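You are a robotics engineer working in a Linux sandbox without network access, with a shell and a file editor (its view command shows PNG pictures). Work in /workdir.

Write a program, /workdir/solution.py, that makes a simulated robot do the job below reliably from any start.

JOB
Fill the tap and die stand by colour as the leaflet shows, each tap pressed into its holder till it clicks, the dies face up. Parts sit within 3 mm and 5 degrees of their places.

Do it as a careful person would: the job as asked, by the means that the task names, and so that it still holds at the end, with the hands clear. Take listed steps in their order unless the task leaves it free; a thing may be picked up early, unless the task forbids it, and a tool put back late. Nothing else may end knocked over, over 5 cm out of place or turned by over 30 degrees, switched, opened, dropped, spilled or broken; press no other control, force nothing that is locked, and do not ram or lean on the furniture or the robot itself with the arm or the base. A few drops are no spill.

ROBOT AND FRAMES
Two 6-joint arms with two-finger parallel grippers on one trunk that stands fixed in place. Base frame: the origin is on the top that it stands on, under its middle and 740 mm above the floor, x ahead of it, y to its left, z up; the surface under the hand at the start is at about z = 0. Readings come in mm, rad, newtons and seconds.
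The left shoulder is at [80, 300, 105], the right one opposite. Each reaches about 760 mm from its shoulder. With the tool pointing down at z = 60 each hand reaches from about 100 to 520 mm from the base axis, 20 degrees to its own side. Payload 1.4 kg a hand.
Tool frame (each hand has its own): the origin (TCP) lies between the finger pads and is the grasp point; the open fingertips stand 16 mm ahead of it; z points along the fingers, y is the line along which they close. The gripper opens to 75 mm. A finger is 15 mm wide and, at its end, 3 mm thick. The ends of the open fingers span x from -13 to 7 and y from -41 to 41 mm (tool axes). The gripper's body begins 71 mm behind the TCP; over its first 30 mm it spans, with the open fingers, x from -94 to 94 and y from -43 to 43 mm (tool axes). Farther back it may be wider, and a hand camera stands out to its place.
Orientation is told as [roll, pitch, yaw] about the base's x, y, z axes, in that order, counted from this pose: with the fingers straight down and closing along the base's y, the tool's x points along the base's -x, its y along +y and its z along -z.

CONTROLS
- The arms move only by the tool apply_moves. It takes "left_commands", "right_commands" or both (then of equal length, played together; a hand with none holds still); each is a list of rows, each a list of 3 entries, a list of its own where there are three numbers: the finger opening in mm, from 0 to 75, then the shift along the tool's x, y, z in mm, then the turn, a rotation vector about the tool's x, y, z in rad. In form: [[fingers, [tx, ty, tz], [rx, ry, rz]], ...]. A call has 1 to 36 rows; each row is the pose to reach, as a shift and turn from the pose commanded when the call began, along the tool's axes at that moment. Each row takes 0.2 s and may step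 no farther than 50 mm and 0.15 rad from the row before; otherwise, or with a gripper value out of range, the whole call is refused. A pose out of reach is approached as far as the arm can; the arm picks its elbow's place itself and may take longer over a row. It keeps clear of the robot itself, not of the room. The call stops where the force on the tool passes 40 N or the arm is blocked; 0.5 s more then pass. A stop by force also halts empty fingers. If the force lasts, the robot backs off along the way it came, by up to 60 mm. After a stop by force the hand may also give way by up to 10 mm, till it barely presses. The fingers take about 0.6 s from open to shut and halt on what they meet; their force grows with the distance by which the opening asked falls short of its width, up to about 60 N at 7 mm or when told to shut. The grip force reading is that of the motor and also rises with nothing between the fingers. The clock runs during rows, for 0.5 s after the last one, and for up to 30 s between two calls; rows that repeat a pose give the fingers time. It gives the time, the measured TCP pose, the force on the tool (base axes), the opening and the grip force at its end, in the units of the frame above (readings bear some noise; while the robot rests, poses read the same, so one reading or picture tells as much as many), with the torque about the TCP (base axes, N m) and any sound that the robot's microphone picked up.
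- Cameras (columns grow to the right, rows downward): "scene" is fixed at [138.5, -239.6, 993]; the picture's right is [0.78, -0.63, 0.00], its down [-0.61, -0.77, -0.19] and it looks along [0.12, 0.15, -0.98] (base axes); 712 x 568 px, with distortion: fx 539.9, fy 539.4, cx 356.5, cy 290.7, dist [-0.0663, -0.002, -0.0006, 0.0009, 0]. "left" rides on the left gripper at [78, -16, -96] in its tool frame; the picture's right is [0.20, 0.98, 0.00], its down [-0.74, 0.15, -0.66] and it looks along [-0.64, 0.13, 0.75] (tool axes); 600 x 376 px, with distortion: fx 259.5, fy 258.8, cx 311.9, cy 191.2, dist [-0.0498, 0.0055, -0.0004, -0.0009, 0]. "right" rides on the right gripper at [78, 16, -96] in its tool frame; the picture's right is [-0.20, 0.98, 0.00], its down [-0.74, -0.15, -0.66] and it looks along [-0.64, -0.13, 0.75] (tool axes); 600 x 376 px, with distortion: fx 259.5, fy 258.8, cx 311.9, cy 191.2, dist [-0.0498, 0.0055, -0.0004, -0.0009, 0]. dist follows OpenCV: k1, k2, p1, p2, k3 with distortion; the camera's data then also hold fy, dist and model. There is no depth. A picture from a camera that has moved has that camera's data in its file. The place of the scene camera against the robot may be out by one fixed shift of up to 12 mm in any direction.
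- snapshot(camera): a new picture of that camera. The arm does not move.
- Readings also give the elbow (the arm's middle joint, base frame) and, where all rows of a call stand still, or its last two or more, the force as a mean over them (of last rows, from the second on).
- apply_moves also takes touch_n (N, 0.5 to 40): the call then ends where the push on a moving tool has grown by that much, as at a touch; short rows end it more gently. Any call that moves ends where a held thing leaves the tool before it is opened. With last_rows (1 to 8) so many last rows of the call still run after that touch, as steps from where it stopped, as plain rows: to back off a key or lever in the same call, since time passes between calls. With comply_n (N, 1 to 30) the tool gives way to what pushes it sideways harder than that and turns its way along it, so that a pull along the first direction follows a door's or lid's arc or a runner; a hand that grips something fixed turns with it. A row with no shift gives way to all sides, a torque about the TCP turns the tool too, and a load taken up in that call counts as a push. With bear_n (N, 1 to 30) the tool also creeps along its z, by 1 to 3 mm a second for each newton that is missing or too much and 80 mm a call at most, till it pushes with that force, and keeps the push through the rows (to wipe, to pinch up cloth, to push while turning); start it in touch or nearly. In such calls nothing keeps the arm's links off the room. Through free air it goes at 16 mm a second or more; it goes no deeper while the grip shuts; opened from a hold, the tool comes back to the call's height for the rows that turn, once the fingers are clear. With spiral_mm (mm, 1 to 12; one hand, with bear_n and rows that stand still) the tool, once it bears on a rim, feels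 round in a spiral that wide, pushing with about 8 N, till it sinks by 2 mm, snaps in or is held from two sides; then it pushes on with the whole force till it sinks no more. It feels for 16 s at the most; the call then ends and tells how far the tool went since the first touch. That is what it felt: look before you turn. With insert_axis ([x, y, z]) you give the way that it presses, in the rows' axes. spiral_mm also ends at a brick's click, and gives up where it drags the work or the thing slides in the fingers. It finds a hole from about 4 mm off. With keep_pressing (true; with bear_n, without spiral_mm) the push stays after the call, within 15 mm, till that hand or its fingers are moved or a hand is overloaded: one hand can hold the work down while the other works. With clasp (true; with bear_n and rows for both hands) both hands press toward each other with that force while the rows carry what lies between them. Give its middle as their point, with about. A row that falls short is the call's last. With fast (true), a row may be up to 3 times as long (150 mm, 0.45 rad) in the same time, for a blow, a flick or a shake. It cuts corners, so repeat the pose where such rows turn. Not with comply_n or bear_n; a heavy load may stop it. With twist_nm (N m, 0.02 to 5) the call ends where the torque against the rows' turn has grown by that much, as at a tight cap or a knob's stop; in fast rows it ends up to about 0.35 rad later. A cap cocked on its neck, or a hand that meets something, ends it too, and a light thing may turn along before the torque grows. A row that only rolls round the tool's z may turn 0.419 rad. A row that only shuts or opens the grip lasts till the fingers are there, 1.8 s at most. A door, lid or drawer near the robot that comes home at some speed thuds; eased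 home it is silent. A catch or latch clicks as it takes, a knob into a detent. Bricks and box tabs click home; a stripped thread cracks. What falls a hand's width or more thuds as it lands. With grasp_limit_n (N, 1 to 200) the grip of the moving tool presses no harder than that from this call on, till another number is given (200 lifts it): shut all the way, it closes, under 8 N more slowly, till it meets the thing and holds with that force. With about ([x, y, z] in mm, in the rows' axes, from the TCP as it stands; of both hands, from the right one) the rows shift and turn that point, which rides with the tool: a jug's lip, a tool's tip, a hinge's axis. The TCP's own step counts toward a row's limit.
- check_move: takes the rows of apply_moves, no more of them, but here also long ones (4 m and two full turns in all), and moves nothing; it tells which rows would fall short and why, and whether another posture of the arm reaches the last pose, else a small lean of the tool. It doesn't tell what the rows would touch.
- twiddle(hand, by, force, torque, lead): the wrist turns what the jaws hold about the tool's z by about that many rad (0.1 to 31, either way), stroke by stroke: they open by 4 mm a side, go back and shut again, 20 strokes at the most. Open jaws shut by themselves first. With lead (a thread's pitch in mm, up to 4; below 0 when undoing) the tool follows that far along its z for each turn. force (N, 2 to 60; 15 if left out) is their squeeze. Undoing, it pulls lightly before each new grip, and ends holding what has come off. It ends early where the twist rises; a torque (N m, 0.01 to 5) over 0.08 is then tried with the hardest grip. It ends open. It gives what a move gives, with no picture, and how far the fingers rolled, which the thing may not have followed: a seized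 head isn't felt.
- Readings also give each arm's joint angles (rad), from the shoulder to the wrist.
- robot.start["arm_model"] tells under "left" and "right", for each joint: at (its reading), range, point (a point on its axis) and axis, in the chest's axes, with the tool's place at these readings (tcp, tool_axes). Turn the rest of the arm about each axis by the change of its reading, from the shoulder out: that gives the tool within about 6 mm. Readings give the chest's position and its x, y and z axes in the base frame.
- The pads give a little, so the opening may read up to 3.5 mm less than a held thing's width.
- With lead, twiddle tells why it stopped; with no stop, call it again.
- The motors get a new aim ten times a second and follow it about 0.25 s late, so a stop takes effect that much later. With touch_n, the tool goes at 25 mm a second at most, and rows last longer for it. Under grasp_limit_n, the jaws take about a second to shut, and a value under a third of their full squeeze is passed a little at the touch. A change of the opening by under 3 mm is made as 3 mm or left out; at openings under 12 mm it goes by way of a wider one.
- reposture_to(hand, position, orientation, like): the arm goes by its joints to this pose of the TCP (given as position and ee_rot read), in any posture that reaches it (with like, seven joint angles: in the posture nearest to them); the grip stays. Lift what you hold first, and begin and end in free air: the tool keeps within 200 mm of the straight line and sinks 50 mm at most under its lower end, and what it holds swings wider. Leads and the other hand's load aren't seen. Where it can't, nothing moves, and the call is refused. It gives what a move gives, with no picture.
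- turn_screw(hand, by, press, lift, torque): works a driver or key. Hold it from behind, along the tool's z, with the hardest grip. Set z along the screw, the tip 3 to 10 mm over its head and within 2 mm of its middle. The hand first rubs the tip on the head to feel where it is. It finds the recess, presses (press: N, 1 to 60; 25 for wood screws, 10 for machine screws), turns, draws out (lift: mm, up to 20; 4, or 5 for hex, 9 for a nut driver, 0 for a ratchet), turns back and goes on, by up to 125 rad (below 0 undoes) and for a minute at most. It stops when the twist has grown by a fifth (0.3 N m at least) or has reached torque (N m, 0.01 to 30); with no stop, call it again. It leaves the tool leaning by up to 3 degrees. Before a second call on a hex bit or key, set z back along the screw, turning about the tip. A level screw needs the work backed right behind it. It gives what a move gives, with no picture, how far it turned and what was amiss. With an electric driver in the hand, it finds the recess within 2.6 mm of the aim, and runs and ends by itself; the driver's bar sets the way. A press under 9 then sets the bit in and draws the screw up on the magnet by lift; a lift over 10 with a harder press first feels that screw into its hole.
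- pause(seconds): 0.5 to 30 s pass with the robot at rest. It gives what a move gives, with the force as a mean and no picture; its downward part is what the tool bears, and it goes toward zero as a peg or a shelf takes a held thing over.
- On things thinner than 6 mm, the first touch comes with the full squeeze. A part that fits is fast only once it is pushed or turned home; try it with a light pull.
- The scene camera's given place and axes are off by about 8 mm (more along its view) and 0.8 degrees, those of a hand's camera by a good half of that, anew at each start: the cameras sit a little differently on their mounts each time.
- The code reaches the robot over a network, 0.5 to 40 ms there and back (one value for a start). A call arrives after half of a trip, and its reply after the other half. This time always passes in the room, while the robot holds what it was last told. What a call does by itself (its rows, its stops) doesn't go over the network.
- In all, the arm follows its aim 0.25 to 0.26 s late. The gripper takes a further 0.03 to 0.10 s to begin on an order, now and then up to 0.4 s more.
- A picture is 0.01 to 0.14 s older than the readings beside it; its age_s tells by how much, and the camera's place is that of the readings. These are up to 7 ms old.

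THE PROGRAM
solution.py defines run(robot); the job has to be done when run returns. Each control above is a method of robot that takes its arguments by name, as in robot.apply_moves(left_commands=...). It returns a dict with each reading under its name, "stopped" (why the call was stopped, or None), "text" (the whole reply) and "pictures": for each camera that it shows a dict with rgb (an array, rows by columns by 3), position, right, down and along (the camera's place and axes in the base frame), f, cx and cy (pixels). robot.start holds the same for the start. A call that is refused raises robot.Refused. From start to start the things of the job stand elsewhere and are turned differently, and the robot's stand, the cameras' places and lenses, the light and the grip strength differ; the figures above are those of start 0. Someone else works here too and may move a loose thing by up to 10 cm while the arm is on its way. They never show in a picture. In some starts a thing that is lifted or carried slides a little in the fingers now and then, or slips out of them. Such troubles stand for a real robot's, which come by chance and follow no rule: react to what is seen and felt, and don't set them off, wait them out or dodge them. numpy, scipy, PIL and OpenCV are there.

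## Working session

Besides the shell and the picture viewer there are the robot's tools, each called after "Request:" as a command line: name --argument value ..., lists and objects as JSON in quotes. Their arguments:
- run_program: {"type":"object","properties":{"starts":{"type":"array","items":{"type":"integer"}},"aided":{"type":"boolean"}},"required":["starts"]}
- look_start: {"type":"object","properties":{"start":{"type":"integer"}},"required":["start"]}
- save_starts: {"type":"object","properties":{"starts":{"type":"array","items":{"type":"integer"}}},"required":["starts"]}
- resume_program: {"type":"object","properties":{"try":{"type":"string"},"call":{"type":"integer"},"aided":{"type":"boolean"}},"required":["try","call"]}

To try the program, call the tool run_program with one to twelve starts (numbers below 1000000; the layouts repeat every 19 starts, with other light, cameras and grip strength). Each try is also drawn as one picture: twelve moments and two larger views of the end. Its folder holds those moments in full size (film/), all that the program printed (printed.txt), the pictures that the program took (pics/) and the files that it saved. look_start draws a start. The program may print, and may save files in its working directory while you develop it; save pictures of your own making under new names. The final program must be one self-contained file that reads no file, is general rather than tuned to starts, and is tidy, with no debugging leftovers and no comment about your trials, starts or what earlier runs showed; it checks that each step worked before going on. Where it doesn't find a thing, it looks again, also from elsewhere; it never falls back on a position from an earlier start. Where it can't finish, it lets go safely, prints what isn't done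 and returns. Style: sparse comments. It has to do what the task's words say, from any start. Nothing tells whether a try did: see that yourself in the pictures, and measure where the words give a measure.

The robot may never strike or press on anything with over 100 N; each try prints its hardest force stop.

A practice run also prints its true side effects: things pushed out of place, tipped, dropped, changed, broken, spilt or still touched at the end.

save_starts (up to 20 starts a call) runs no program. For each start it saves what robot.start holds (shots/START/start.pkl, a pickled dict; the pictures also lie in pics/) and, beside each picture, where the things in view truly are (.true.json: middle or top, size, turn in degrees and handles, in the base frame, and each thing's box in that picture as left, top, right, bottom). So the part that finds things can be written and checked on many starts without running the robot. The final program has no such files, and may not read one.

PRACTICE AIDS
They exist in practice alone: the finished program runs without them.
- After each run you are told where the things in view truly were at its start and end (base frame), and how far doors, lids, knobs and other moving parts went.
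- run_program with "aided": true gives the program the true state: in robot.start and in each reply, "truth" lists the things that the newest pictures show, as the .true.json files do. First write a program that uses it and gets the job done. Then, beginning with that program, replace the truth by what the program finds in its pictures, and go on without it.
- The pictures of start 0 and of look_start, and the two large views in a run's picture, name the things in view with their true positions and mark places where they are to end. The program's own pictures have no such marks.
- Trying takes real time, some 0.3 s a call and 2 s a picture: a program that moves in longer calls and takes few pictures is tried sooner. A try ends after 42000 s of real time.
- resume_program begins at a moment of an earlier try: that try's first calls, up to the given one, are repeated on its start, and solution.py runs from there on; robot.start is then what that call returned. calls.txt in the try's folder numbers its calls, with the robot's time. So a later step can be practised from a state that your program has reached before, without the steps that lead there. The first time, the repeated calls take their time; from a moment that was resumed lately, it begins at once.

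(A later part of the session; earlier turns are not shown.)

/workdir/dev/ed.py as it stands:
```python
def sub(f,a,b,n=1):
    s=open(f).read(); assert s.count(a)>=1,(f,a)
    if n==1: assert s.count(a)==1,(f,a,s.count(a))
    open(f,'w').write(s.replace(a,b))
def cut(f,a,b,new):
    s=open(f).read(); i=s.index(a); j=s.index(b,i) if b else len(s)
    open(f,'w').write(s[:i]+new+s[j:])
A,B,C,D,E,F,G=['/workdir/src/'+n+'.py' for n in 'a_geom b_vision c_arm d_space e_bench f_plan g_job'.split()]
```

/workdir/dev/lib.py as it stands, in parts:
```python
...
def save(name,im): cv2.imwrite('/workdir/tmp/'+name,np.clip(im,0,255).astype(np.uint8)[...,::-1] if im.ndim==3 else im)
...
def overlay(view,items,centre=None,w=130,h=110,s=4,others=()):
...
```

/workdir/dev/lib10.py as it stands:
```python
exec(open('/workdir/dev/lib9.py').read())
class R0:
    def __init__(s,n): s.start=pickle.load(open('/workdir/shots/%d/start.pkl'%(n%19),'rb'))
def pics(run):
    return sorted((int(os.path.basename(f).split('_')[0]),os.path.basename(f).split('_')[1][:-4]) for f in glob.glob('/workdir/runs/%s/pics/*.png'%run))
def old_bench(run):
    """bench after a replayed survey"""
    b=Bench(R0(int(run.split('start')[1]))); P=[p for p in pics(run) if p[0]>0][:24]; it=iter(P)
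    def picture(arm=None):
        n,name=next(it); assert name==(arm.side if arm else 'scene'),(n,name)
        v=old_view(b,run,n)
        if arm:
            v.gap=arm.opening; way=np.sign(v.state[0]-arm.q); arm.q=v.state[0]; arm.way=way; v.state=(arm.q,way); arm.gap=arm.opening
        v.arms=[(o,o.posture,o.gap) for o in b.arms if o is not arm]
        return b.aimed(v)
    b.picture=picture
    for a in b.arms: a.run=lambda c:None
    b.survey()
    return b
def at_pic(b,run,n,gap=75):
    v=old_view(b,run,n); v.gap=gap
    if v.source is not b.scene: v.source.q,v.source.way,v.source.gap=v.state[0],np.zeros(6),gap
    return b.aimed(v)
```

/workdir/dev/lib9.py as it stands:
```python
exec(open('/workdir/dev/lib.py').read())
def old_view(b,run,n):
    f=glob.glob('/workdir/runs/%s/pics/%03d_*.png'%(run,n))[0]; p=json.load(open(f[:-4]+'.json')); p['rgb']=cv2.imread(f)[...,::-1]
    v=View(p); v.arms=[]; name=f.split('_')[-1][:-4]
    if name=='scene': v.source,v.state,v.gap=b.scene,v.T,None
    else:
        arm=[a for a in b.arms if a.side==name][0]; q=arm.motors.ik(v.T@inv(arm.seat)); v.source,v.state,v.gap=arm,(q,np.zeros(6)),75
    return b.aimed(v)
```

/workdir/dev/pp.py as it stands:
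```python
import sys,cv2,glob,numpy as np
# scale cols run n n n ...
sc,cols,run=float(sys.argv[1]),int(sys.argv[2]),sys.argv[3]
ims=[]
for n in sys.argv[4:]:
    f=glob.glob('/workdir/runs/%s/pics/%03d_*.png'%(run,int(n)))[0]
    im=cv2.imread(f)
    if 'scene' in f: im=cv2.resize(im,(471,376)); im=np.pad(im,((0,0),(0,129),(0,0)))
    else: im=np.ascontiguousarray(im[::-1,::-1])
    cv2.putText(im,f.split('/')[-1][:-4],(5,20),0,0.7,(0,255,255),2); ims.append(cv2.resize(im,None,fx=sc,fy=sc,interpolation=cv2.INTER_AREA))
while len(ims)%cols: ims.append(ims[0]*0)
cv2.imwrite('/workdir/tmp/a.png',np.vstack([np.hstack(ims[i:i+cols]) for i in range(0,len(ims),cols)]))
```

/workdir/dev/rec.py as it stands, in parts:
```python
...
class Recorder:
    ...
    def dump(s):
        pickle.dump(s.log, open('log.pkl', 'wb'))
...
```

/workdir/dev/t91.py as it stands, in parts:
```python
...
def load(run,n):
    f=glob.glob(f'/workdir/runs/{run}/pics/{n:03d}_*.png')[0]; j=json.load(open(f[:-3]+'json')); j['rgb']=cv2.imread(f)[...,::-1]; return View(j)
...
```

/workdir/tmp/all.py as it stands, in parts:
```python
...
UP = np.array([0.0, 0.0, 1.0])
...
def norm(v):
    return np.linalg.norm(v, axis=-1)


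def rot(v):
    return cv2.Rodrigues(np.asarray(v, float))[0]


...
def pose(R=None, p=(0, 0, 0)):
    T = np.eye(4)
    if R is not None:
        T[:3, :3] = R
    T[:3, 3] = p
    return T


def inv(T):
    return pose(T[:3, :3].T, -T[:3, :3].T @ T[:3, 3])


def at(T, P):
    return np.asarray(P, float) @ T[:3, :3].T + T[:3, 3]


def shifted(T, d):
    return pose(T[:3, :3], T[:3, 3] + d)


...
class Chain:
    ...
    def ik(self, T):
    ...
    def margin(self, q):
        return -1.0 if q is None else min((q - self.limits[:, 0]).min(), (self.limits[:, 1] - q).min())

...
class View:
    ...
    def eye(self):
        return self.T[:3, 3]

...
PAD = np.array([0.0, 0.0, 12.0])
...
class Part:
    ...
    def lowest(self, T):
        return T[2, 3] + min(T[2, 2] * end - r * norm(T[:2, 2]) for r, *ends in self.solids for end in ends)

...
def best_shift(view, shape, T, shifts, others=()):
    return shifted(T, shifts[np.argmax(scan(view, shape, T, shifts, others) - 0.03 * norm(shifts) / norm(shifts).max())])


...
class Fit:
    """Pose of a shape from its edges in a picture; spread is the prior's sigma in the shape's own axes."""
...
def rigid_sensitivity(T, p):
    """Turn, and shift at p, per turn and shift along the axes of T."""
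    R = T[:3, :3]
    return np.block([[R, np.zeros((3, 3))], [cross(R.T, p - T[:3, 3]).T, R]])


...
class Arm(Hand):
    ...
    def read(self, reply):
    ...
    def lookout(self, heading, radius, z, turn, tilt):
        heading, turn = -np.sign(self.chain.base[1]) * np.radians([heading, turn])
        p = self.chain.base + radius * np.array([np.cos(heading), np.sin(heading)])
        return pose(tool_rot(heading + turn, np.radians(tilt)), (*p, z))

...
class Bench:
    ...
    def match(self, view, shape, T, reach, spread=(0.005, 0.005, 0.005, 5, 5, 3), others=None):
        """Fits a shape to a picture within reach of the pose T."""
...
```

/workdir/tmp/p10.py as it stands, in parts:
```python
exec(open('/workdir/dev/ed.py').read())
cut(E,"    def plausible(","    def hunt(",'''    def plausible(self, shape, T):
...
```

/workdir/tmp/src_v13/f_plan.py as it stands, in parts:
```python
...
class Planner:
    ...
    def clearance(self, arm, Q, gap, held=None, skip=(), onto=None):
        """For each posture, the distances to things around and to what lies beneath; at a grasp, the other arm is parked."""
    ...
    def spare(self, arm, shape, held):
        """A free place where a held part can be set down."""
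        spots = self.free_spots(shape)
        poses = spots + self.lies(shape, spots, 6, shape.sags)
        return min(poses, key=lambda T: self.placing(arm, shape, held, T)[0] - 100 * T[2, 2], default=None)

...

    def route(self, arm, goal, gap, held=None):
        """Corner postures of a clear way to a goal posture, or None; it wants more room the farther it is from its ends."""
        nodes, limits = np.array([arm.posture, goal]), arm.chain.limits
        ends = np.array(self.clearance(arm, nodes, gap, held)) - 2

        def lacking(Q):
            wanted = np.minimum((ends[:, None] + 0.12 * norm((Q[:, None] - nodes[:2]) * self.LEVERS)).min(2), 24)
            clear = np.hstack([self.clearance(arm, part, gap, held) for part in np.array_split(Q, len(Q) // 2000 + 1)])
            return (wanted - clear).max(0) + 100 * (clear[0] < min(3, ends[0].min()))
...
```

```bash
cd /workdir && export OMP_NUM_THREADS=1 OPENBLAS_NUM_THREADS=1 && sed -n 26,193p solution.py; grep -n "def route" -A 40 src/f_plan.py | grep "#D"
```

```text
# ---------------------------------------------------------------- geometry

def unit(v):
    return v / np.maximum(np.linalg.norm(v, axis=-1, keepdims=True), 1e-9)


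def cross(a, b):
    a, b = np.asarray(a), np.asarray(b)
    return a[..., [1, 2, 0]] * b[..., [2, 0, 1]] - a[..., [2, 0, 1]] * b[..., [1, 2, 0]]


def norm(v):
    return np.linalg.norm(v, axis=-1)


def rot(v):
    return cv2.Rodrigues(np.asarray(v, float))[0]


def rotvec(R):
    return Rotation.from_matrix(R).as_rotvec()


def pose(R=None, p=(0, 0, 0)):
    T = np.eye(4)
    if R is not None:
        T[:3, :3] = R
    T[:3, 3] = p
    return T


def inv(T):
    return pose(T[:3, :3].T, -T[:3, :3].T @ T[:3, 3])


def at(T, P):
    return np.asarray(P, float) @ T[:3, :3].T + T[:3, 3]


def shifted(T, d):
    return pose(T[:3, :3], T[:3, 3] + d)


def nudged(T, x):
    return T @ pose(rot(x[:3]), x[3:6])


def flat(x, y, z=0.0, yaw=0.0):
    return pose(rot(UP * yaw), (x, y, z))


def tool_rot(yaw, tilt):
    """Fingers closing level, leaning by tilt towards the heading yaw."""
    return rot(UP * yaw) @ rot([0, -tilt, 0]) @ DOWN


def turn_onto(a, b):
    c = cross(a, b)
    return rot(unit(c) * np.arctan2(np.linalg.norm(c), a @ b))


def angle(a, b):
    return np.degrees(np.arctan2(np.linalg.norm(cross(a, b)), a @ b))


def between(A, B, f):
    return pose(rot(rotvec(B[:3, :3] @ A[:3, :3].T) * f) @ A[:3, :3], A[:3, 3] * (1 - f) + B[:3, 3] * f)


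def frame(y, z):
    x = unit(cross(y, z))
    return np.c_[x, cross(z, x), z]


def upright(T):
    return T[2, 2] > 0.7


def lying(T):
    return abs(T[2, 2]) <= 0.7


def endwise(held):
    """Whether the fingers close along a part's axis, given its pose in the tool's frame."""
    return abs(held[1, 2]) > 0.7


JOINTS = [0, 1, 3, 4, 5, 6]


class Chain:
    """Kinematics of one arm, referred to its upright posture."""
    ZERO = np.array([0, 0, 0, 0, np.pi / 2, 0])
    lean = np.eye(4)

    def __init__(self, model, chest):
        self.limits = np.array(model["range"])[JOINTS]
        self.zero = np.array(model["at"])[JOINTS]
        self.point = np.array(model["point"])[JOINTS] + chest
        self.axis = unit(np.array(model["axis"])[JOINTS])
        self.tool = pose(Rotation.from_matrix(np.array(model["tool_axes"]).T).as_matrix(), model["tcp"] + chest)
        tool, self.point, axis = self.links(self.ZERO)
        self.zero, self.axis, self.tool = self.ZERO, np.round(axis), pose(None, tool[:3, 3])
        self.base = self.point[0, :2].copy()
        self.point[:, 1] = self.tool[1, 3] = self.base[1]
        self.wrist = np.array([self.point[5, 0], self.base[1], self.point[4, 2]])

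    def links(self, q):
        T, points, axes = self.lean, [], []
        for p, a, turn in zip(self.point, self.axis, q - self.zero):
            points.append(at(T, p))
            axes.append(T[:3, :3] @ a)
            R = rot(a * turn)
            T = T @ pose(R, p - R @ p)
        return T @ self.tool, np.array(points), np.array(axes)

    def frames(self, Q):
        """Each link's displacement from the upright posture, for many postures at once."""
        T, out = self.lean, []
        for p, a, turn in zip(self.point, self.axis, (Q - self.zero).T):
            K, M = cross(np.eye(3), a), np.tile(np.eye(4), (len(Q), 1, 1))
            M[:, :3, :3] += np.sin(turn)[:, None, None] * K + (1 - np.cos(turn))[:, None, None] * (K @ K)
            M[:, :3, 3] = p - M[:, :3, :3] @ p
            T = T @ M
            out.append(T)
        return out

    def fk(self, q):
        return self.links(q)[0]

    def jacobian(self, q, point=(0, 0, 0)):
        T, points, axes = self.links(q)
        return np.vstack([cross(axes, at(T, point) - points).T, axes.T])

    def ik(self, T):
        T = inv(self.lean) @ T
        R, P = T[:3, :3], self.point
        W = T[:3, 3] - R @ (self.tool[:3, 3] - self.wrist)
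        heading = np.arctan2(W[1] - self.base[1], W[0] - self.base[0])
        R = rot(-UP * heading) @ R
        pitch = np.arctan2(R[0, 2], R[2, 2]) % (2 * np.pi)
        swing, roll = -np.arcsin(np.clip(R[1, 2], -1, 1)), np.arctan2(R[1, 0], R[1, 1])
        upper, fore, hand = (complex(d[2], d[0]) for d in (P[2] - P[1], P[3] - P[2], self.wrist - P[3]))
        goal = complex(W[2] - P[1, 2], np.hypot(*(W[:2] - self.base)) - P[1, 0] + P[0, 0]) - hand * np.exp(1j * pitch)
        c = (abs(goal) ** 2 - abs(upper) ** 2 - abs(fore) ** 2) / (2 * abs(upper) * abs(fore))
        if abs(c) > 1:
            return None
        elbow = np.arccos(c) - np.angle(fore / upper)
        shoulder = np.angle(goal / (upper + fore * np.exp(1j * elbow)))
        return self.ZERO + np.array([heading * self.axis[0, 2], shoulder, elbow, pitch - shoulder - elbow,
                                     swing * self.axis[4, 0], roll * self.axis[5, 2]])

    def postures(self, poses):
        """The postures for a line of poses, up to the first that is out of reach."""
        return list(itertools.takewhile(lambda q: q is not None, map(self.ik, poses)))

    def margin(self, q):
        return -1.0 if q is None else min((q - self.limits[:, 0]).min(), (self.limits[:, 1] - q).min())

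    def weight(self, q):
        """Rough gravity torque on each joint, N m."""
        T, points, axes = self.links(q)
        masses = ((1, 1.2, points[1:3].mean(0)), (2, 1.0, points[2:4].mean(0)), (3, 0.45, points[4]),
                  (5, 0.9, at(T, (-35, 0, -100))))
        lever = np.array([sum(m * (p - points[j]) for last, m, p in masses if last >= j) for j in range(6)])
        return -9.81e-3 * (lever[:, 1] * axes[:, 0] - lever[:, 0] * axes[:, 1])


295-            self.worst = lack[way[:-1], way[1:]].max() if way[1:] else 100  #D
```

```bash
cd /workdir && export OMP_NUM_THREADS=1 OPENBLAS_NUM_THREADS=1 && python3 - <<'E'
exec(open('dev/ed.py').read())
cut(F,'    def route(self','            self.worst =','''    def lowered(self, arm, Q, shape, held):
        """Postures like the given ones, in which a held part is a little above the bench."""
        heights = 55 + self.random.exponential(40, len(Q))
        poses = (shifted(T, UP * (z - shape.lowest(T @ held))) for T, z in zip(map(arm.chain.fk, Q), heights))
        return [q for q in map(arm.chain.ik, poses) if arm.chain.margin(q) > 0.1]

    def route(self, arm, goal, gap, held=None):
        """Corner postures of a clear way to a goal, or None; it wants more room away from its ends, and carries parts low."""
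        nodes, limits = np.array([arm.posture, goal]), arm.chain.limits
        ends = np.array(self.clearance(arm, nodes, gap, held)) - 2

        def rate(Q):
            """The room that each posture lacks, and the height that it has to spare."""
            wanted = np.minimum((ends[:, None] + 0.12 * norm((Q[:, None] - nodes[:2]) * self.LEVERS)).min(2), 24)
            clear = np.hstack([self.clearance(arm, part, gap, held) for part in np.array_split(Q, len(Q) // 2000 + 1)])
            return (wanted - clear).max(0) + 100 * (clear[0] < min(3, ends[0].min())), np.maximum(clear[1] - 24, 0)

        edges_rated = np.full((2, 2, 2), np.nan)
        drawn_in = [arm.chain.ik(arm.lookout(0, radius, z, 0, tilt)) for radius, z, tilt in ((260, 210, 15), (150, 270, 32))]
        for count in (0, 90, 150, 300) if held else (0, 25, 60, 150, 300):
            if count:
                f = self.random.uniform(-0.2, 1.2, (6 * count, 1)).clip(0, 1)
                Q = nodes[0] + f * (goal - nodes[0])
                Q += (self.random.choice(drawn_in, len(Q)) - Q) * self.random.uniform(-0.7, 1, f.shape).clip(0) * (0, 1, 1, 1, 1, 0)
                Q += self.random.normal(0, self.random.uniform(0.05, 0.45, f.shape) * (0.4, 1, 1, 1, 0.5, 0.7))
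                Q = np.clip(Q, limits[:, 0] + 0.1, limits[:, 1] - 0.1)
                if held:
                    Q = self.random.permutation(np.vstack([Q[:count], *self.lowered(arm, Q[count:], *held)]))
                Q = np.vstack([arm.came_by, Q])
                nodes = np.vstack([nodes, Q[rate(Q)[0] < 0][:count]])
            grown = (0, len(nodes) - edges_rated.shape[1])
            lack, height = edges_rated = np.pad(edges_rated, ((0, 0), grown, grown), constant_values=np.nan)
            lengths = norm((nodes[:, None] - nodes) * self.LEVERS)
            linked = lengths <= np.sort(lengths, 1)[:, min(7, len(nodes) - 1), None]
            linked[:2] |= lengths[:2] < (np.inf if count < 100 else 300)
            i, j = np.nonzero(np.triu((linked | linked.T) & np.isnan(lack), 1))
            if len(i):
                steps = (lengths[i, j] / 14).astype(int) + 2
                along = rate(np.vstack([np.linspace(nodes[a], nodes[b], n) for a, b, n in zip(i, j, steps)]))
                edges_rated[:, i, j] = edges_rated[:, j, i] = np.maximum.reduceat(along, np.cumsum(steps) - steps, 1).clip(0)
            costs = lengths * (1 + height / 50 * bool(held)) + 60 + 100 * lack
            before = dijkstra(np.where(lack < 14, costs, 0), indices=1, return_predecessors=True)[1]
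            way = [0]
            while before[way[-1]] >= 0:
                way.append(before[way[-1]])
''')
E
tail -12 src/f_plan.py; python3 dev/t108.py -v
```

```text
                steps = (lengths[i, j] / 14).astype(int) + 2
                along = rate(np.vstack([np.linspace(nodes[a], nodes[b], n) for a, b, n in zip(i, j, steps)]))
                edges_rated[:, i, j] = edges_rated[:, j, i] = np.maximum.reduceat(along, np.cumsum(steps) - steps, 1).clip(0)
            costs = lengths * (1 + height / 50 * bool(held)) + 60 + 100 * lack
            before = dijkstra(np.where(lack < 14, costs, 0), indices=1, return_predecessors=True)[1]
            way = [0]
            while before[way[-1]] >= 0:
                way.append(before[way[-1]])
            self.worst = lack[way[:-1], way[1:]].max() if way[1:] else 100  #D
            if way[1:] and lack[way[:-1], way[1:]].max() <= count / 22:
                return nodes[way[1:]]
        return None
486 yellow die right [577.87  79.35   0.  ] [180. -30.   0.] [  0.   246.69 106.37 751.75 412.62   6.     2.08  19.65  27.84]
487 yellow holder right [195.  15.   0.] [ 394.01 -298.78    6.  ] [  1.   175.14  85.26 535.97 371.57   4.     2.12  23.07  29.54]
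487 blue holder right [ 336.01 -615.19    0.  ] [195.  15.   0.] [   1.    174.67   89.72 1049.13  645.78    7.      2.61    9.58   36.71]
488 red die right [365.89  80.24   0.  ] [ 338.87 -165.93   22.  ] [  0.   227.38 113.01 593.45 247.65   4.     1.62  18.9   27.12]
489 yellow die left [484.32 102.64   0.  ] [ 335.12 -101.67   22.  ] [  0.   192.    99.59 503.39 252.99   5.     1.56  27.53  28.58]
489 green die right [418.39  80.8    0.  ] [ 334.96 -233.67   22.  ] [  0.   313.03 138.4  748.98 325.36   4.     1.5   14.31  46.14]
490 green die left [375.02 148.35   0.  ] [150. -75.   0.] [  0.   185.21  82.86 664.26 317.04   6.     1.56  24.56  24.75]
0 63 max [ 63.08 111.73 146.18 165.89 313.03] mean [ 42.18  68.12  85.88  99.07 138.4 ] L 497.0 304.0 corners 4.65 t 1.77 4.3 clear [19.88 23.63 27.87]
1 61 max [ 40.    74.39  91.99 124.91 175.14] mean [29.18 52.21 62.05 72.43 90.04] L 426.0 323.0 corners 3.44 t 1.72 2.8 clear [20.9  25.04 29.57]
2 48 max [66.   67.98 72.43 78.97 93.58] mean [58.54 62.3  64.14 67.75 73.28] L 267.0 227.0 corners 1.98 t 1.49 1.8 clear [21.6  24.62 29.49]
```

```bash
cd /workdir && export OMP_NUM_THREADS=1 OPENBLAS_NUM_THREADS=1 && python3 - <<'E'
exec(open('dev/ed.py').read())
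cut(F,'    def lowered(self','    def route(self','''    def lowered(self, arm, Q, shape, held):
        """Postures like the given ones, in which a held part is just clear of the bench or of what stands on it."""
        poses, out = [shifted(T, -UP * shape.lowest(T @ held)) for T in map(arm.chain.fk, Q)], []
        for z in range(57, 200, 14):
            Q = [(q, T) for T in poses for q in [arm.chain.ik(shifted(T, UP * z))] if arm.chain.margin(q) > 0.1]
            if Q:
                clear = np.min(self.clearance(arm, np.array([q for q, _ in Q]), arm.gap, (shape, held)), 0) > 28
                out += [q for (q, _), c in zip(Q, clear) if c]
                poses = [T for (_, T), c in zip(Q, clear) if not c]
        return out

''')
sub(F,'''                    Q = self.random.permutation(np.vstack([Q[:count], *self.lowered(arm, Q[count:], *held)]))''','''                    Q = self.random.permutation(np.vstack([Q[:count // 2], *self.lowered(arm, Q[-2 * count:], *held)]))''')
E
sed -i 's/arm.q=arm.readings_for(c\[.start.\]);/arm.q=arm.readings_for(c["start"]); arm.gap=2*shape.radius;/' dev/t108.py; python3 dev/t108.py -v
```

```text
483 blue die right [103.23 105.14   0.  ] [ 296.2  -247.79   22.  ] [  0.   177.61  83.95 921.36 402.24   8.     1.96  18.22  26.9 ]
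0 63 max [ 57.    99.   127.76 141.34 177.61] mean [41.42 65.12 78.79 88.56 94.6 ] L 471.0 304.0 corners 4.59 t 1.64 3.9 clear [22.36 23.04 26.68]
1 61 max [ 40.  71.  85. 127. 155.] mean [29.18 49.64 54.99 69.83 80.66] L 411.0 323.0 corners 3.62 t 1.61 2.5 clear [22.53 24.26 27.72]
2 48 max [70.77 71.   71.31 72.79 85.  ] mean [60.56 63.17 64.66 66.71 70.14] L 259.0 227.0 corners 2.04 t 1.42 1.9 clear [22.71 23.96 27.88]
```

```bash
cd /workdir && export OMP_NUM_THREADS=1 OPENBLAS_NUM_THREADS=1 && cat > dev/t109.py <<'E'
exec(open('/workdir/dev/lib10.py').read())
run='059_start483'
if not os.path.exists('/workdir/tmp/b483.pkl'):
    b=old_bench(run); del b.picture; b.robot=None; b.sightings=[]
    for a in b.arms: del a.run; a.robot=a.reply=None
    pickle.dump(b,open('/workdir/tmp/b483.pkl','wb'))
b=pickle.load(open('/workdir/tmp/b483.pkl','rb')); arm=b.arms[0]; shape=b.shapes[9]
v=at_pic(b,run,359,13)
fit=b.match(v,shape,b.things[shape].T,12); print(fit.support,fit.count)
held=inv(arm.T)@fit.T; ims=[]
for n in (359,364,372,380,385,396,405):
    v=at_pic(b,run,n,13); G=arm.T@pose(None,PAD); res=[]
    T=arm.T@held; S=np.kron(np.eye(2),T[:3,:3].T)@rigid_sensitivity(G,T[:3,3])
    f=Fit(v,shape,T,S@np.diag(np.square([0.01,0.012,0.01,.8,0.5,.8]))@S.T,[],(4,3,2)); print(n,'stayed %.2f %.1f %.2f'%(f.support,f.count,f.shown))
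    for lean in np.arange(-0.2,0.21,0.04):
        T=G@pose(rot([lean,0,0]))@inv(G)@arm.T@held
        shifts=-np.arange(0,25)[:,None]*T[:3,2]
        T=best_shift(v,shape,T,shifts)
        S=np.kron(np.eye(2),T[:3,:3].T)@rigid_sensitivity(G,T[:3,3])
        f=Fit(v,shape,T,S@np.diag(np.square([0.03,0.025,0.01,3,0.5,3]))@S.T,[],(4,3,2))
        res.append((f.support,f.count,lean,f))
    for r in sorted(res,key=lambda r:-r[0]**2*r[1])[:2]: print('   %.2f %.1f lean %.2f'%r[:3],at(inv(r[3].T)@arm.T,PAD),(inv(arm.T)@r[3].T)[:3,2])
    f=max(res,key=lambda r:r[0]**2*r[1])[3]
    ims.append(overlay(v,[(shape,f.T)],at(f.T,UP*50),100,190,2))
save('a.png',np.hstack(ims))
E
python3 dev/t109.py
```

```text
0.8079732897128651 27.471091850237414
359 stayed 0.79 28.5 1.00
   0.80 29.5 lean -0.04 [-0.25  0.27 78.94] [-0.19 -0.   -0.98]
   0.79 28.5 lean 0.00 [-0.18 -0.05 79.45] [-0.18  0.   -0.98]
364 stayed 0.13 4.8 1.00
   0.81 29.9 lean -0.08 [ 0.3   1.73 94.59] [-0.19 -0.07 -0.98]
   0.80 29.5 lean -0.12 [ 0.31  2.09 94.04] [-0.19 -0.07 -0.98]
372 stayed 0.14 5.0 1.00
   0.79 29.9 lean -0.08 [ 0.67  2.54 95.59] [-0.2  -0.12 -0.97]
   0.76 28.8 lean -0.16 [ 0.29  2.23 96.14] [-0.2  -0.13 -0.97]
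380 stayed 0.14 5.1 1.00
   0.87 33.1 lean -0.12 [ 1.12  3.86 96.88] [-0.23 -0.14 -0.96]
   0.85 32.4 lean -0.08 [ 1.13  3.96 97.33] [-0.22 -0.14 -0.97]
385 stayed 0.14 5.0 1.00
   0.79 30.2 lean -0.16 [ 0.79  3.52 98.08] [-0.23 -0.14 -0.96]
   0.79 30.0 lean -0.12 [ 0.96  3.58 98.05] [-0.23 -0.14 -0.96]
396 stayed 0.14 5.1 1.00
   0.80 30.5 lean -0.16 [ 0.99  4.02 97.72] [-0.23 -0.15 -0.96]
   0.72 27.5 lean -0.12 [ 1.06  4.02 98.01] [-0.22 -0.15 -0.96]
405 stayed 0.14 5.1 1.00
   0.54 19.4 lean -0.20 [ 0.08  0.58 87.75] [-0.17 -0.22 -0.96]
   0.42 15.0 lean 0.00 [ -0.35   0.19 102.05] [-0.18  0.01 -0.98]
```

View /workdir/tmp/a.png

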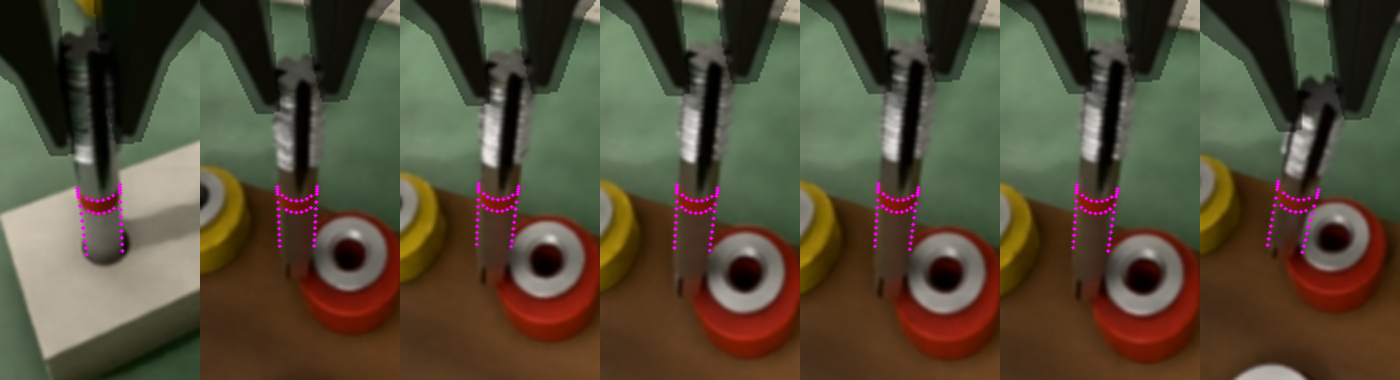

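```bash
cd /workdir && python3 dev/pp.py 0.45 5 059_start483 484 520 532 555 567 575 786 796 820 831 854 865 869 880 892 903 907 917 930 942 946 957 967 978 992 1001 1015 1022 1026 1037; for n in 520 532 555 567 575 786 820 831 854 865 892 903 930 942 967 978 1001 1019 1026; do python3 -c "
import json,glob,numpy as np
f=glob.glob('runs/059_start483/pics/${n}_*.json')[0]; d=json.load(open(f)); a=d['along']; print(f.split('/')[-1][:-5],d['position'],'yaw %d tilt %d'%(np.degrees(np.arctan2(a[1],a[0])),np.degrees(np.arcsin(a[2]))+49))"; done
```

```text
520_right [126.2, -142.9, 63.9] yaw 81 tilt 34
532_left [124.2, 140.8, 69.8] yaw -83 tilt 46
555_right [212.7, -110.4, 114.0] yaw 111 tilt 8
567_left [72.7, 101.4, 71.1] yaw -53 tilt 45
575_left [95.1, 76.8, 37.2] yaw -54 tilt 45
786_left [99.9, -85.5, 230.4] yaw 98 tilt -34
820_right [166.5, -197.1, 139.6] yaw 108 tilt -9
831_right [214.0, -289.8, 62.9] yaw 111 tilt 43
854_right [157.3, -130.0, 128.2] yaw 79 tilt 0
865_right [153.1, -213.6, 65.4] yaw 81 tilt 43
892_left [34.6, 128.5, 119.2] yaw -53 tilt 8
903_right [173.0, -91.2, 64.7] yaw 111 tilt 43
930_left [56.8, 50.2, 131.1] yaw -51 tilt -1
942_right [187.6, -148.0, 65.5] yaw 111 tilt 43
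967_left [84.9, -55.1, 138.0] yaw -51 tilt -1
978_right [211.4, -257.0, 64.4] yaw 111 tilt 43
1001_right [164.3, -102.0, 159.9] yaw -141 tilt -31
1019_right [167.7, -102.5, 145.8] yaw -139 tilt -31
1026_right [232.9, -146.5, 143.8] yaw 12 tilt 49
```

View /workdir/tmp/a.png

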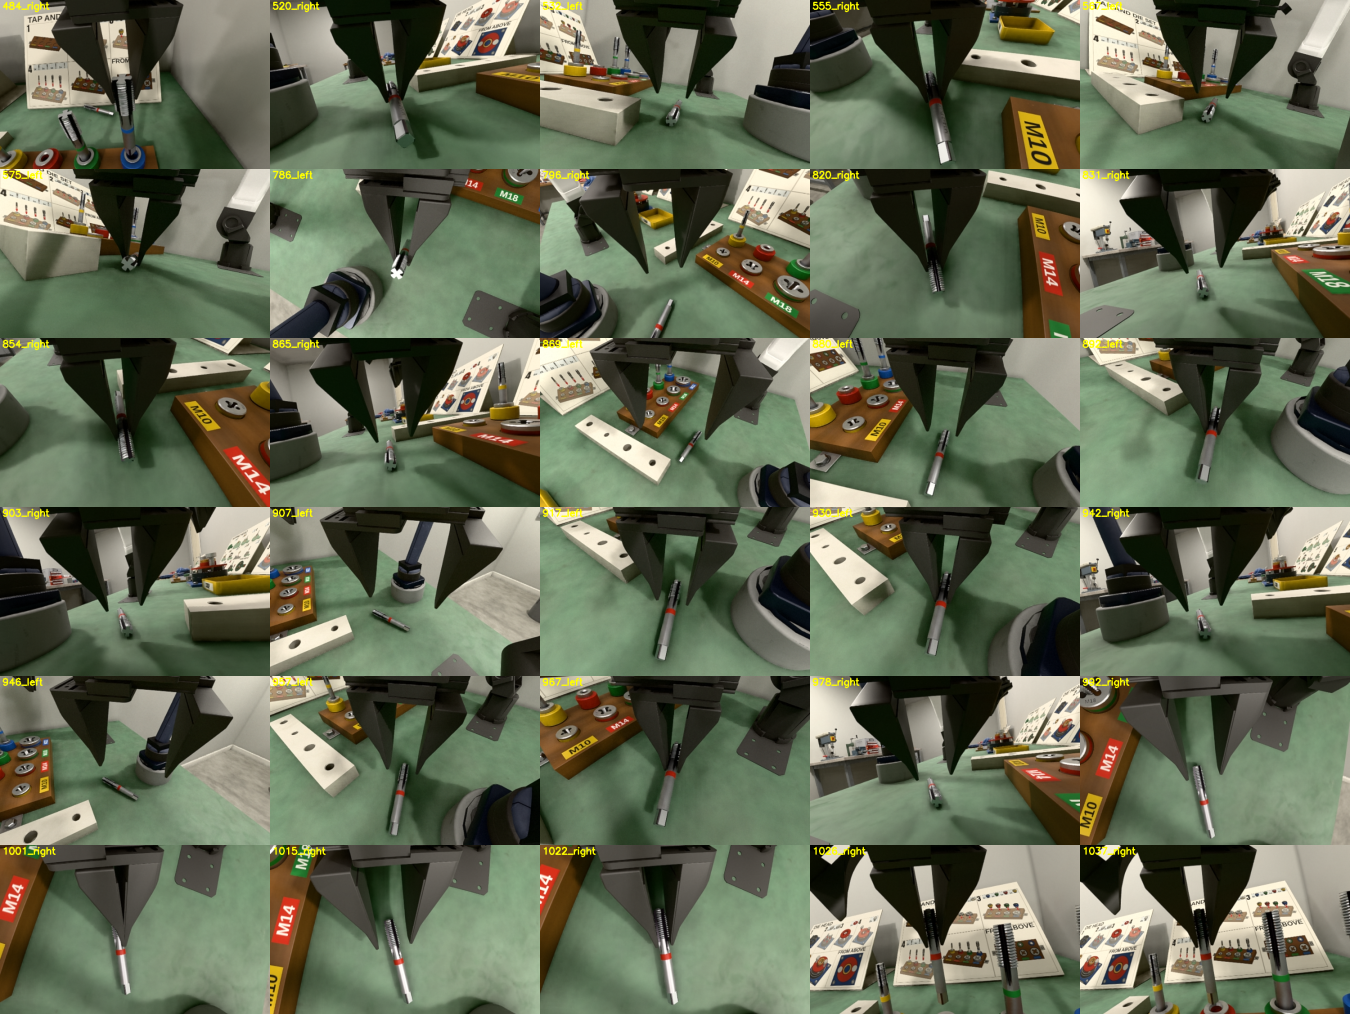

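```bash
cd /workdir && grep -n "#D" src/g_job.py | cut -c1-210 | head -30; grep -h -A3 "tap.*tilt \(4[0-9]\|3[5-9]\|-[34][0-9]\)" runs/0[2-5]*/notes.txt | head -20 | cut -c1-200
```

```text
49:        say("  spot", round(fit.support, 2), round(fit.count), fit.T[:3, 3] - T[:3, 3])  #D
50:        show(view, [(shape, fit.T)], "spot")  #D
92:        say("  found", at(T, UP * shape.height / 2), round(angle(T[:3, 2], UP)))  #D
93:        truth(shape)  #D
94:        for view in views[:3]: show(view, [(shape, T)], "found")  #D
113:                say("  face", round(fit.support, 2), round(fit.shown, 2), round(view.scale(T[:3, 3]), 1), "%.3f" % die.lettering(view, fit.T).max())  #D
114:                show(view, [(die, fit.T)], "face")  #D
115:        say("  FACE", die.name, "%.3f" % np.mean(marks, 0).max() if marks else None)  #D
116:        truth(die)  #D
145:        D = inv(arm.T) @ best.T  #D
146:        say("  in hand" if best is stayed else "  SLID", round(best.support, 2), round(best.count), D[:3, 3] - held[:3, 3], rotvec(D[:3, :3] @ held[:3, :3].T) * 1e3)  #D
160:        items = [(bench.stand.shape, stand)]  #D
161:        say("  stand", round(fit.support, 2), round(fit.count), rim - at(bench.stand.T, shape.place + UP * shape.depth))  #D
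166:            say("  holder", round(fit.support, 2), round(fit.count), at(fit.T, UP * holder.height) - rim)  #D
168:            items.append((holder, seat))  #D
172:        show(view, [(shape, arm.T @ held)] + items, "seat")  #D
173:        compare(shape, arm.T @ held, rim)  #D
181:        say("  witness holder", round(fit.support, 2), round(fit.count), fit.T[:3, 3] - seat[:3, 3])  #D
197:        say("  witness tap", round(fit.support, 2), round(fit.count), fit.T[:3, 3] - T[:3, 3], round(angle(fit.T[:3, 2], T[:3, 2]), 1))  #D
198:        show(view, [(shape, fit.T), (holder, seat)], "witness")  #D
213:        say("  seated?", shape.name, round(fit.support, 2), round(fit.count), round(fit.shown, 2), round(aside, 1), round(tilt, 1))  #D
214:        show(view, [(shape, fit.T)], "seated")  #D
282:        show(view, [(shape, arm.T @ self.held[1])], "gripped")  #D
311:            say("  at grasp", miss)  #D
319:        say("  gap", arm.gap, arm.reply[arm.side + "_gripper_force"])  #D
380:            say("  miss", miss - along * miss[2], miss[2], "tilt", round(tilt, 1))  #D
431:            say("  lower", z, off, room)  #D
443:            say("  lower", z, at(arm.T, foot) - rim)  #D
447:        say("  nudge", at(arm.T, foot) - rim)  #D
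456:            say("  sink", depth, at(arm.T, foot) - rim, arm.reply[arm.side + "_force"], arm.clicked)  #D
 115 yellow tap right (yaw 91 tilt 44) 30.3 [403.5 -98.7  28. ]
 118   spot 0.67 8 [2.5 4.4 0.1]
 118 SNAG the part is not where it was
 118   TRUE yellow ringed tap [407.0, -56.0, 42.0] tilt 65 [19.0, 66.0]
--
 126 yellow tap right (yaw -88 tilt -30) 33.4 [403.5 -98.8  28. ]
 128   spot 0.9 38 [ 1.3 -0.8  0.6]
 130   spot 0.94 39 [0.7 0.8 0.8]
 130   at grasp [ -1.2   9.3 -12.4]
--
 438 green tap right (yaw 27 tilt 36) 13.2 [ 393.4 -186.1   28. ]
 440   spot 0.78 31 [-2.1  0.7 -0.3]
 442   spot 0.74 29 [ 0.4 -2.1 -0.3]
 442   at grasp [  8.5   0.3 -12.1]
--
 667   TRUE red tap holder [398.0, -361.0, 40.0] tilt 41 [10.0, 70.0]
 669   locate [(0.5, array([ 398., -364.,   41.]), 41)]
 675   locate [(1.61, array([ 398., -364.,   41.]), 41), (-0.22, array([ 362., -323.,   73.]), 126)]
 675   found [ 398.1 -364.5   40.8] 41
 675   TRUE red tap holder [398.0, -361.0, 40.0] tilt 41 [10.0, 70.0]
```

```bash
cd /workdir && python3 - <<'E'
import glob,re
for f in sorted(glob.glob('runs/*/notes.txt')):
    L=open(f).read().split('\n'); idx=[i for i,l in enumerate(L) if re.match(r'\s*\d+ \w+ (tap|die|holder) (left|right) \(yaw',l)]
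    for i,j in zip(idx,idx[1:]+[len(L)]):
        m=re.match(r'\s*(\d+) (\w+) tap (\w+) \(yaw (-?\d+) tilt (-?\d+)\) ([\d.]+) \[(.*)\]',L[i])
        if m and float(m[6])>22:
            seg=L[i+1:j]; print(f[5:17],m[1],m[2],m[3],'tilt',m[5],'cost',m[6],'z',m[7].split()[-1],'|',' '.join(re.sub(r'\s*\d+\s+spot (\S+ \S+).*',r'\1',s) for s in seg[:1]),'|','; '.join(s.split('SNAG')[1][:32] for s in seg if 'SNAG' in s)[:100],'| seat pics',sum(' miss ' in s for s in seg),'witness',sum('witness tap' in s for s in seg))
E
```

```text
020_start258 115 yellow right tilt 44 cost 30.3 z 28. | 0.67 8 |  the part is not where it was | seat pics 0 witness 0
020_start258 126 yellow right tilt -30 cost 33.4 z 28. | 0.9 38 |  | seat pics 3 witness 3
030_start406 679 yellow right tilt 27 cost 71.5 z 4.9 | 0.75 28 |  | seat pics 0 witness 0
030_start406 698 yellow left tilt -37 cost 46.1 z 28. | 0.81 34 |  | seat pics 3 witness 3
030_start406 772 green left tilt 27 cost 67.9 z 7. | 0.77 29 |  | seat pics 0 witness 0
030_start406 796 green right tilt 44 cost 50.6 z 28. | 0.45 11 |  the part is not where it was | seat pics 0 witness 0
030_start406 807 green right tilt 44 cost 74.6 z 28. | 0.58 14 |  the part is not where it was | seat pics 0 witness 0
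030_start406 817 green left tilt 27 cost 82.7 z 7. | 0.77 29 |  | seat pics 0 witness 0
030_start406 838 green left tilt 0 cost 76.6 z 7. | 0.85 34 |  | seat pics 0 witness 0
030_start406 857 green left tilt -37 cost 56.1 z 28. | 0.87 36 |  | seat pics 3 witness 0
030_start407 1402 blue right tilt 48 cost 109.0 z 8.8 | 0.0 0 |  the part is not where it was | seat pics 0 witness 0
030_start407 1414 blue right tilt 40 cost 122.4 z 8.8 | 0.55 6 |  the part is not where it was | seat pics 0 witness 0
030_start407 1426 blue right tilt 44 cost 159.6 z 8.8 | 0.81 19 |  the part is not where it was | seat pics 0 witness 0
032_start400 773 green right tilt 0 cost 67.3 z 7. | 0.73 30 |  | seat pics 0 witness 0
032_start400 794 green right tilt -37 cost 46.8 z 28. | 0.75 32 |  | seat pics 4 witness 4
049_start466 57 blue right tilt 42 cost 79.7 z 8.8 | 0.67 16 |  the part is not where it was | seat pics 0 witness 0
049_start466 61 blue right tilt 42 cost 86.6 z 8.8 | 0.64 13 |  the part is not where it was | seat pics 0 witness 0
049_start466 71 blue left tilt -6 cost 80.6 z 8.8 | 0.94 33 |  | seat pics 0 witness 0
049_start466 97 blue right tilt -37 cost 47.1 z 28. | 0.76 32 |  the arm was stopped | seat pics 0 witness 0
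049_start466 124 blue right tilt -37 cost 52.5 z 28. | 0.83 35 |  | seat pics 3 witness 3
051_start500 502 green right tilt 10 cost 64.7 z 7. | 0.82 32 |  | seat pics 0 witness 0
051_start500 524 green right tilt 44 cost 47.4 z 28. | 0.36 12 |  the part is not where it was | seat pics 0 witness 0
051_start500 535 green left tilt -10 cost 62.9 z 7. | 0.88 37 |  | seat pics 0 witness 0
051_start500 553 green right tilt -37 cost 46.2 z 28. | 0.73 31 |  the part is not where it was | seat pics 0 witness 0
051_start500 556 green right tilt -37 cost 46.7 z 28. | 0.74 31 |  | seat pics 2 witness 0
051_start501 766 blue right tilt -37 cost 67.1 z 28. |  766 SNAG no clear way |  no clear way | seat pics 0 witness 0
051_start501 768 blue right tilt 10 cost 71.7 z 8.8 | 0.8 30 |  | seat pics 0 witness 0
051_start501 786 blue right tilt -37 cost 53.9 z 28. | 0.78 33 |  | seat pics 3 witness 3
```

```bash
cd /workdir && export OMP_NUM_THREADS=1 OPENBLAS_NUM_THREADS=1 && grep -n "def in_hand" -A 32 src/g_job.py && grep -n "def fill" -A 40 src/g_job.py && grep -n "def cheapest_pose" -A 12 src/f_plan.py && sed -n '/^class Ground/,/^# ---/p' solution.py
```

```text
124:    def in_hand(self, view, level=False):
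125-        """The held part's pose; it can only shift and turn in the plane of the pads."""
126-        arm, (shape, held) = self.arm, self.held
127-        G = arm.T @ pose(None, PAD)
128-
129-        def fit(T, shift, turn):
130-            S = np.kron(np.eye(2), T[:3, :3].T) @ rigid_sensitivity(G, T[:3, 3])
131-            # A holder's black stub is left out, as it merges with the hole behind it.
132-            sleeve = [(Plinth, T @ flat(0, 0, -8))] * isinstance(shape, Holder)
133-            return Fit(view, shape, T, S @ np.diag(np.square([0.01, turn, 0.01, shift, 0.5, shift])) @ S.T, sleeve, (4, 3, 2))
134-
135-        best = stayed = fit(arm.T @ held, 0.8, 0.012)
136-        if stayed.support < 0.87:
137-            # A tap's turn hardly shows from here; it is left to the other hand's camera.
138-            turns, spread = ((0,), 0.025) if level or isinstance(shape, Tap) else ((0, 0.12, -0.12, 0.25, -0.25, 0.4, -0.4), 0.08)
139-            turned = (G @ pose(rot([0, turn, 0])) @ inv(G) @ arm.T @ held for turn in turns)
140-            shifts = disc(12, 1.0)[:, [0, 2, 1]] @ G[:3, :3].T
141-            slid = max((fit(best_shift(view, shape, T, shifts), 3, spread) for T in turned), key=lambda f: f.count * f.support ** 2)
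142-            gain = 1.0 if slid.support > max(0.8, stayed.support + 0.08) else 1.15 if slid.support > 0.68 else 1.7
143-            if slid.support > stayed.support and slid.count > gain * stayed.count + 3 and self.bench.sure(slid):
144-                best = slid
145-        D = inv(arm.T) @ best.T  #D
146-        say("  in hand" if best is stayed else "  SLID", round(best.support, 2), round(best.count), D[:3, 3] - held[:3, 3], rotvec(D[:3, :3] @ held[:3, :3].T) * 1e3)  #D
147-        if best is not stayed:
148-            self.held = shape, inv(arm.T) @ best.T
149-        return inv(arm.T) @ best.T if self.bench.sure(best) else held
150-
151-    def sight_seat(self):
152-        """From one picture: the middle of the seat's rim, and the held part's pose."""
153-        bench, arm, shape = self.bench, self.arm, self.held[0]
154-        view = bench.look(arm, self.held)
155-        held = self.in_hand(view)
156-        carried = [(shape, arm.T @ held)]
501:    def fill(self, shape, dearest):
502-        """Brings one part to its place in as many moves as it takes, unless the next move costs too much."""
503-        bench, move, target, snags = self.bench, None, None, 0
504-        for attempt in itertools.count():
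505-            try:
506-                if not self.held:
507-                    if shape not in bench.things and not self.search(shape):
508-                        return
509-                    if isinstance(shape, Die) and shape in self.fallen and not lying(bench.things[shape].T):
510-                        self.read_face(shape)
511-                    if shape in self.done or attempt > 12:
512-                        return
513-                    bench.explain()
514-                    move = self.planner.choose(shape)
515-                    if move.cost >= dearest:
516-                        return
517-                    say(shape.name, move.arm.side, describe(move.grasp), round(move.cost, 1), move.target[:3, 3], move.waist and 'CRAMPED %d lean %d skew %d' % (move.waist, np.degrees(np.arcsin(move.grasp[2, 1])), np.degrees(np.arcsin(np.clip(move.held[1, 2], -1, 1)))))  #D
518-                    target, snags = move.target, 0
519-                    self.pick(shape, move)
520-                elif snags > 2:
521-                    target = self.planner.spare(self.arm, *self.held) if snags < 5 else None
522-                if target is None:
523-                    self.planner.failed.append(move.grasp)
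524-                    self.abandon()
525-                elif self.put(target):
526-                    truth(shape)  #D
527-                    self.verify(self.arm, shape)
528-            except Snag as snag:
529-                say("SNAG", snag)  #D
530-                truth(shape)  #D
531-                snags, self.troubles[shape] = snags + 1, f" ({snag})"
532-                self.recover()
533-
534-    def work(self):
535-        bench = self.bench
536-        if not any(bench.survey() for _ in range(2)):
537-            return
538-        dies, holders, taps = bench.shapes[:4], bench.shapes[4:8], bench.shapes[8:]
539-        for _ in range(2):
540-            # Awkward parts wait for the others of their step, and get a further try before the next step begins.
541-            for shapes, dearest in itertools.product((dies, holders, taps), (12, np.inf, np.inf)):
103:    def cheapest_pose(self, arm, shape, T, poses, cramped=False):
104-        """The cost and the number of the best of some tool poses at a part."""
105-        onto, gap = "stand" if self.bench.on_stand(T[:3, 3]) else "table", opening(shape, inv(poses[0]) @ T, cramped)
106-        costs = self.costs(arm, [self.line(shape, T, G) for G in poses], gap, [shape], onto)
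107-        eyes = np.array([(backed(G, back) @ arm.mount)[:3, 3] for G in poses for back in (0, 30)])
108-        costs += (14 * self.obscured(shape, T, eyes) if cramped else self.hidden(shape, T, eyes)).reshape(-1, 2).sum(1)
109-        for G in self.failed:
110-            costs += [40 * np.exp(-norm(rotvec(G[:3, :3].T @ H[:3, :3])) / 0.2 - norm((G - H)[:3, 3]) / 20) for H in poses]
111-        return costs.min(), costs.argmin()
112-
113-    def best_line(self, arm, shape, T, tool_pose):
114-        """The cheapest of the tool's poses at a part, over all headings that its lie allows."""
115-
class Ground:
    """Heights of whatever stands about unrecognised, from where pictures show bare bench."""
    CELL, TALL = 5.0, 400.0

    def __init__(self):
        self.grid = np.stack(np.meshgrid(np.arange(-60, 780, self.CELL), np.arange(-780, 660, self.CELL), indexing="ij"), -1)
        self.top, self.field = np.full(self.grid.shape[:2], self.TALL), None

    def carve(self, view):
        bare = (view.maps[TABLE] > 0.6 * STEPS).astype(np.uint8) & view.open
        bare = cv2.erode(cv2.morphologyEx(bare, cv2.MORPH_OPEN, np.ones((5, 5), np.uint8)), np.ones((3, 3), np.uint8))
        for z in range(0, 150, 10):
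            i, j = np.nonzero(self.top > z)
            P = np.c_[self.grid[i, j], np.full(len(i), z)]
            uv, d = view.project(P), P - view.eye
            ahead, far = d @ view.T[:3, 2], np.linalg.norm(d, axis=1)
            ok = view.sees(uv) & (ahead > 0.55 * far) & (-d[:, 2] > 0.35 * far) & (view.focal[0] > 0.42 * ahead)
            ok[ok] = bare[tuple(uv[ok].round().astype(int).T[::-1])] > 0
            self.top[i[ok], j[ok]] = z
        self.field = None

    def explain(self, T, half, rounding, height=0):
        """Clears the footprint of something that is known by its shape."""
        inside = norm(np.maximum(np.abs((self.grid - T[:2, 3]) @ T[:2, :2]) - half, 0)) < rounding
        self.top[inside] = np.minimum(self.top[inside], height)
        self.field = None

    def near_bare(self, P, reach=35):
        far = ndimage.distance_transform_edt(ndimage.grey_closing(self.top, 3) > 0) * self.CELL
        return sample(packed(far), np.atleast_2d((P[..., :2] - self.grid[0, 0]) / self.CELL)[..., ::-1]) < reach

    def distance(self, P):
        if self.field is None:
            top = ndimage.grey_closing(ndimage.grey_opening(self.top, 2), 3)
            # The tall things ahead are the leaflets, which lean back.
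            tall = ndimage.binary_dilation(top >= self.TALL, np.ones((9, 9)))
            for i in np.nonzero(self.grid[:, 0, 0] > 400)[0]:
                top[i] = np.where(tall[i], np.minimum(np.maximum(top[i - 1], 15) + 2.3 * self.CELL, top[i]), top[i])
            levels = np.arange(0, 300, self.CELL)
            across = np.array([cv2.distanceTransform((z >= top).astype(np.uint8), cv2.DIST_L2, cv2.DIST_MASK_PRECISE) for z in levels])
            drops = np.arange(len(levels), dtype=np.float32)[:, None, None]
            squares = [(across[k::-1] ** 2 + drops[:k + 1] ** 2).min(0) for k in range(len(levels))]
            self.field = (np.sqrt(np.dstack(squares)) - 0.5) * self.CELL
        index = np.moveaxis((P - (*self.grid[0, 0], 0)) / self.CELL, -1, 0)
        return ndimage.map_coordinates(self.field, index, order=1, mode="nearest")


def box_distance(P, T, half, height):
    d = np.abs(at(inv(T), P) - UP * height / 2) - (*half, height / 2)
    return np.linalg.norm(np.maximum(d, 0), axis=-1) + np.minimum(d.max(-1), 0)


def part_distance(P, shape, T):
    local = at(inv(T), P)
    r, best = np.hypot(local[..., 0], local[..., 1]), np.inf
    for radius, z0, z1 in shape.solids:
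        a, b = r - radius, np.abs(local[..., 2] - (z0 + z1) / 2) - (z1 - z0) / 2
        best = np.minimum(best, np.hypot(np.maximum(a, 0), np.maximum(b, 0)) + np.minimum(np.maximum(a, b), 0))
    return best


def line_distance(P, a, b):
    d = (b - a)[:, None]
    f = np.clip(((P - a[:, None]) * d).sum(-1) / (d * d).sum(-1), 0, 1)
    return np.linalg.norm(P - a[:, None] - f[..., None] * d, axis=-1)


# ---------------------------------------------------------------- what is where
```

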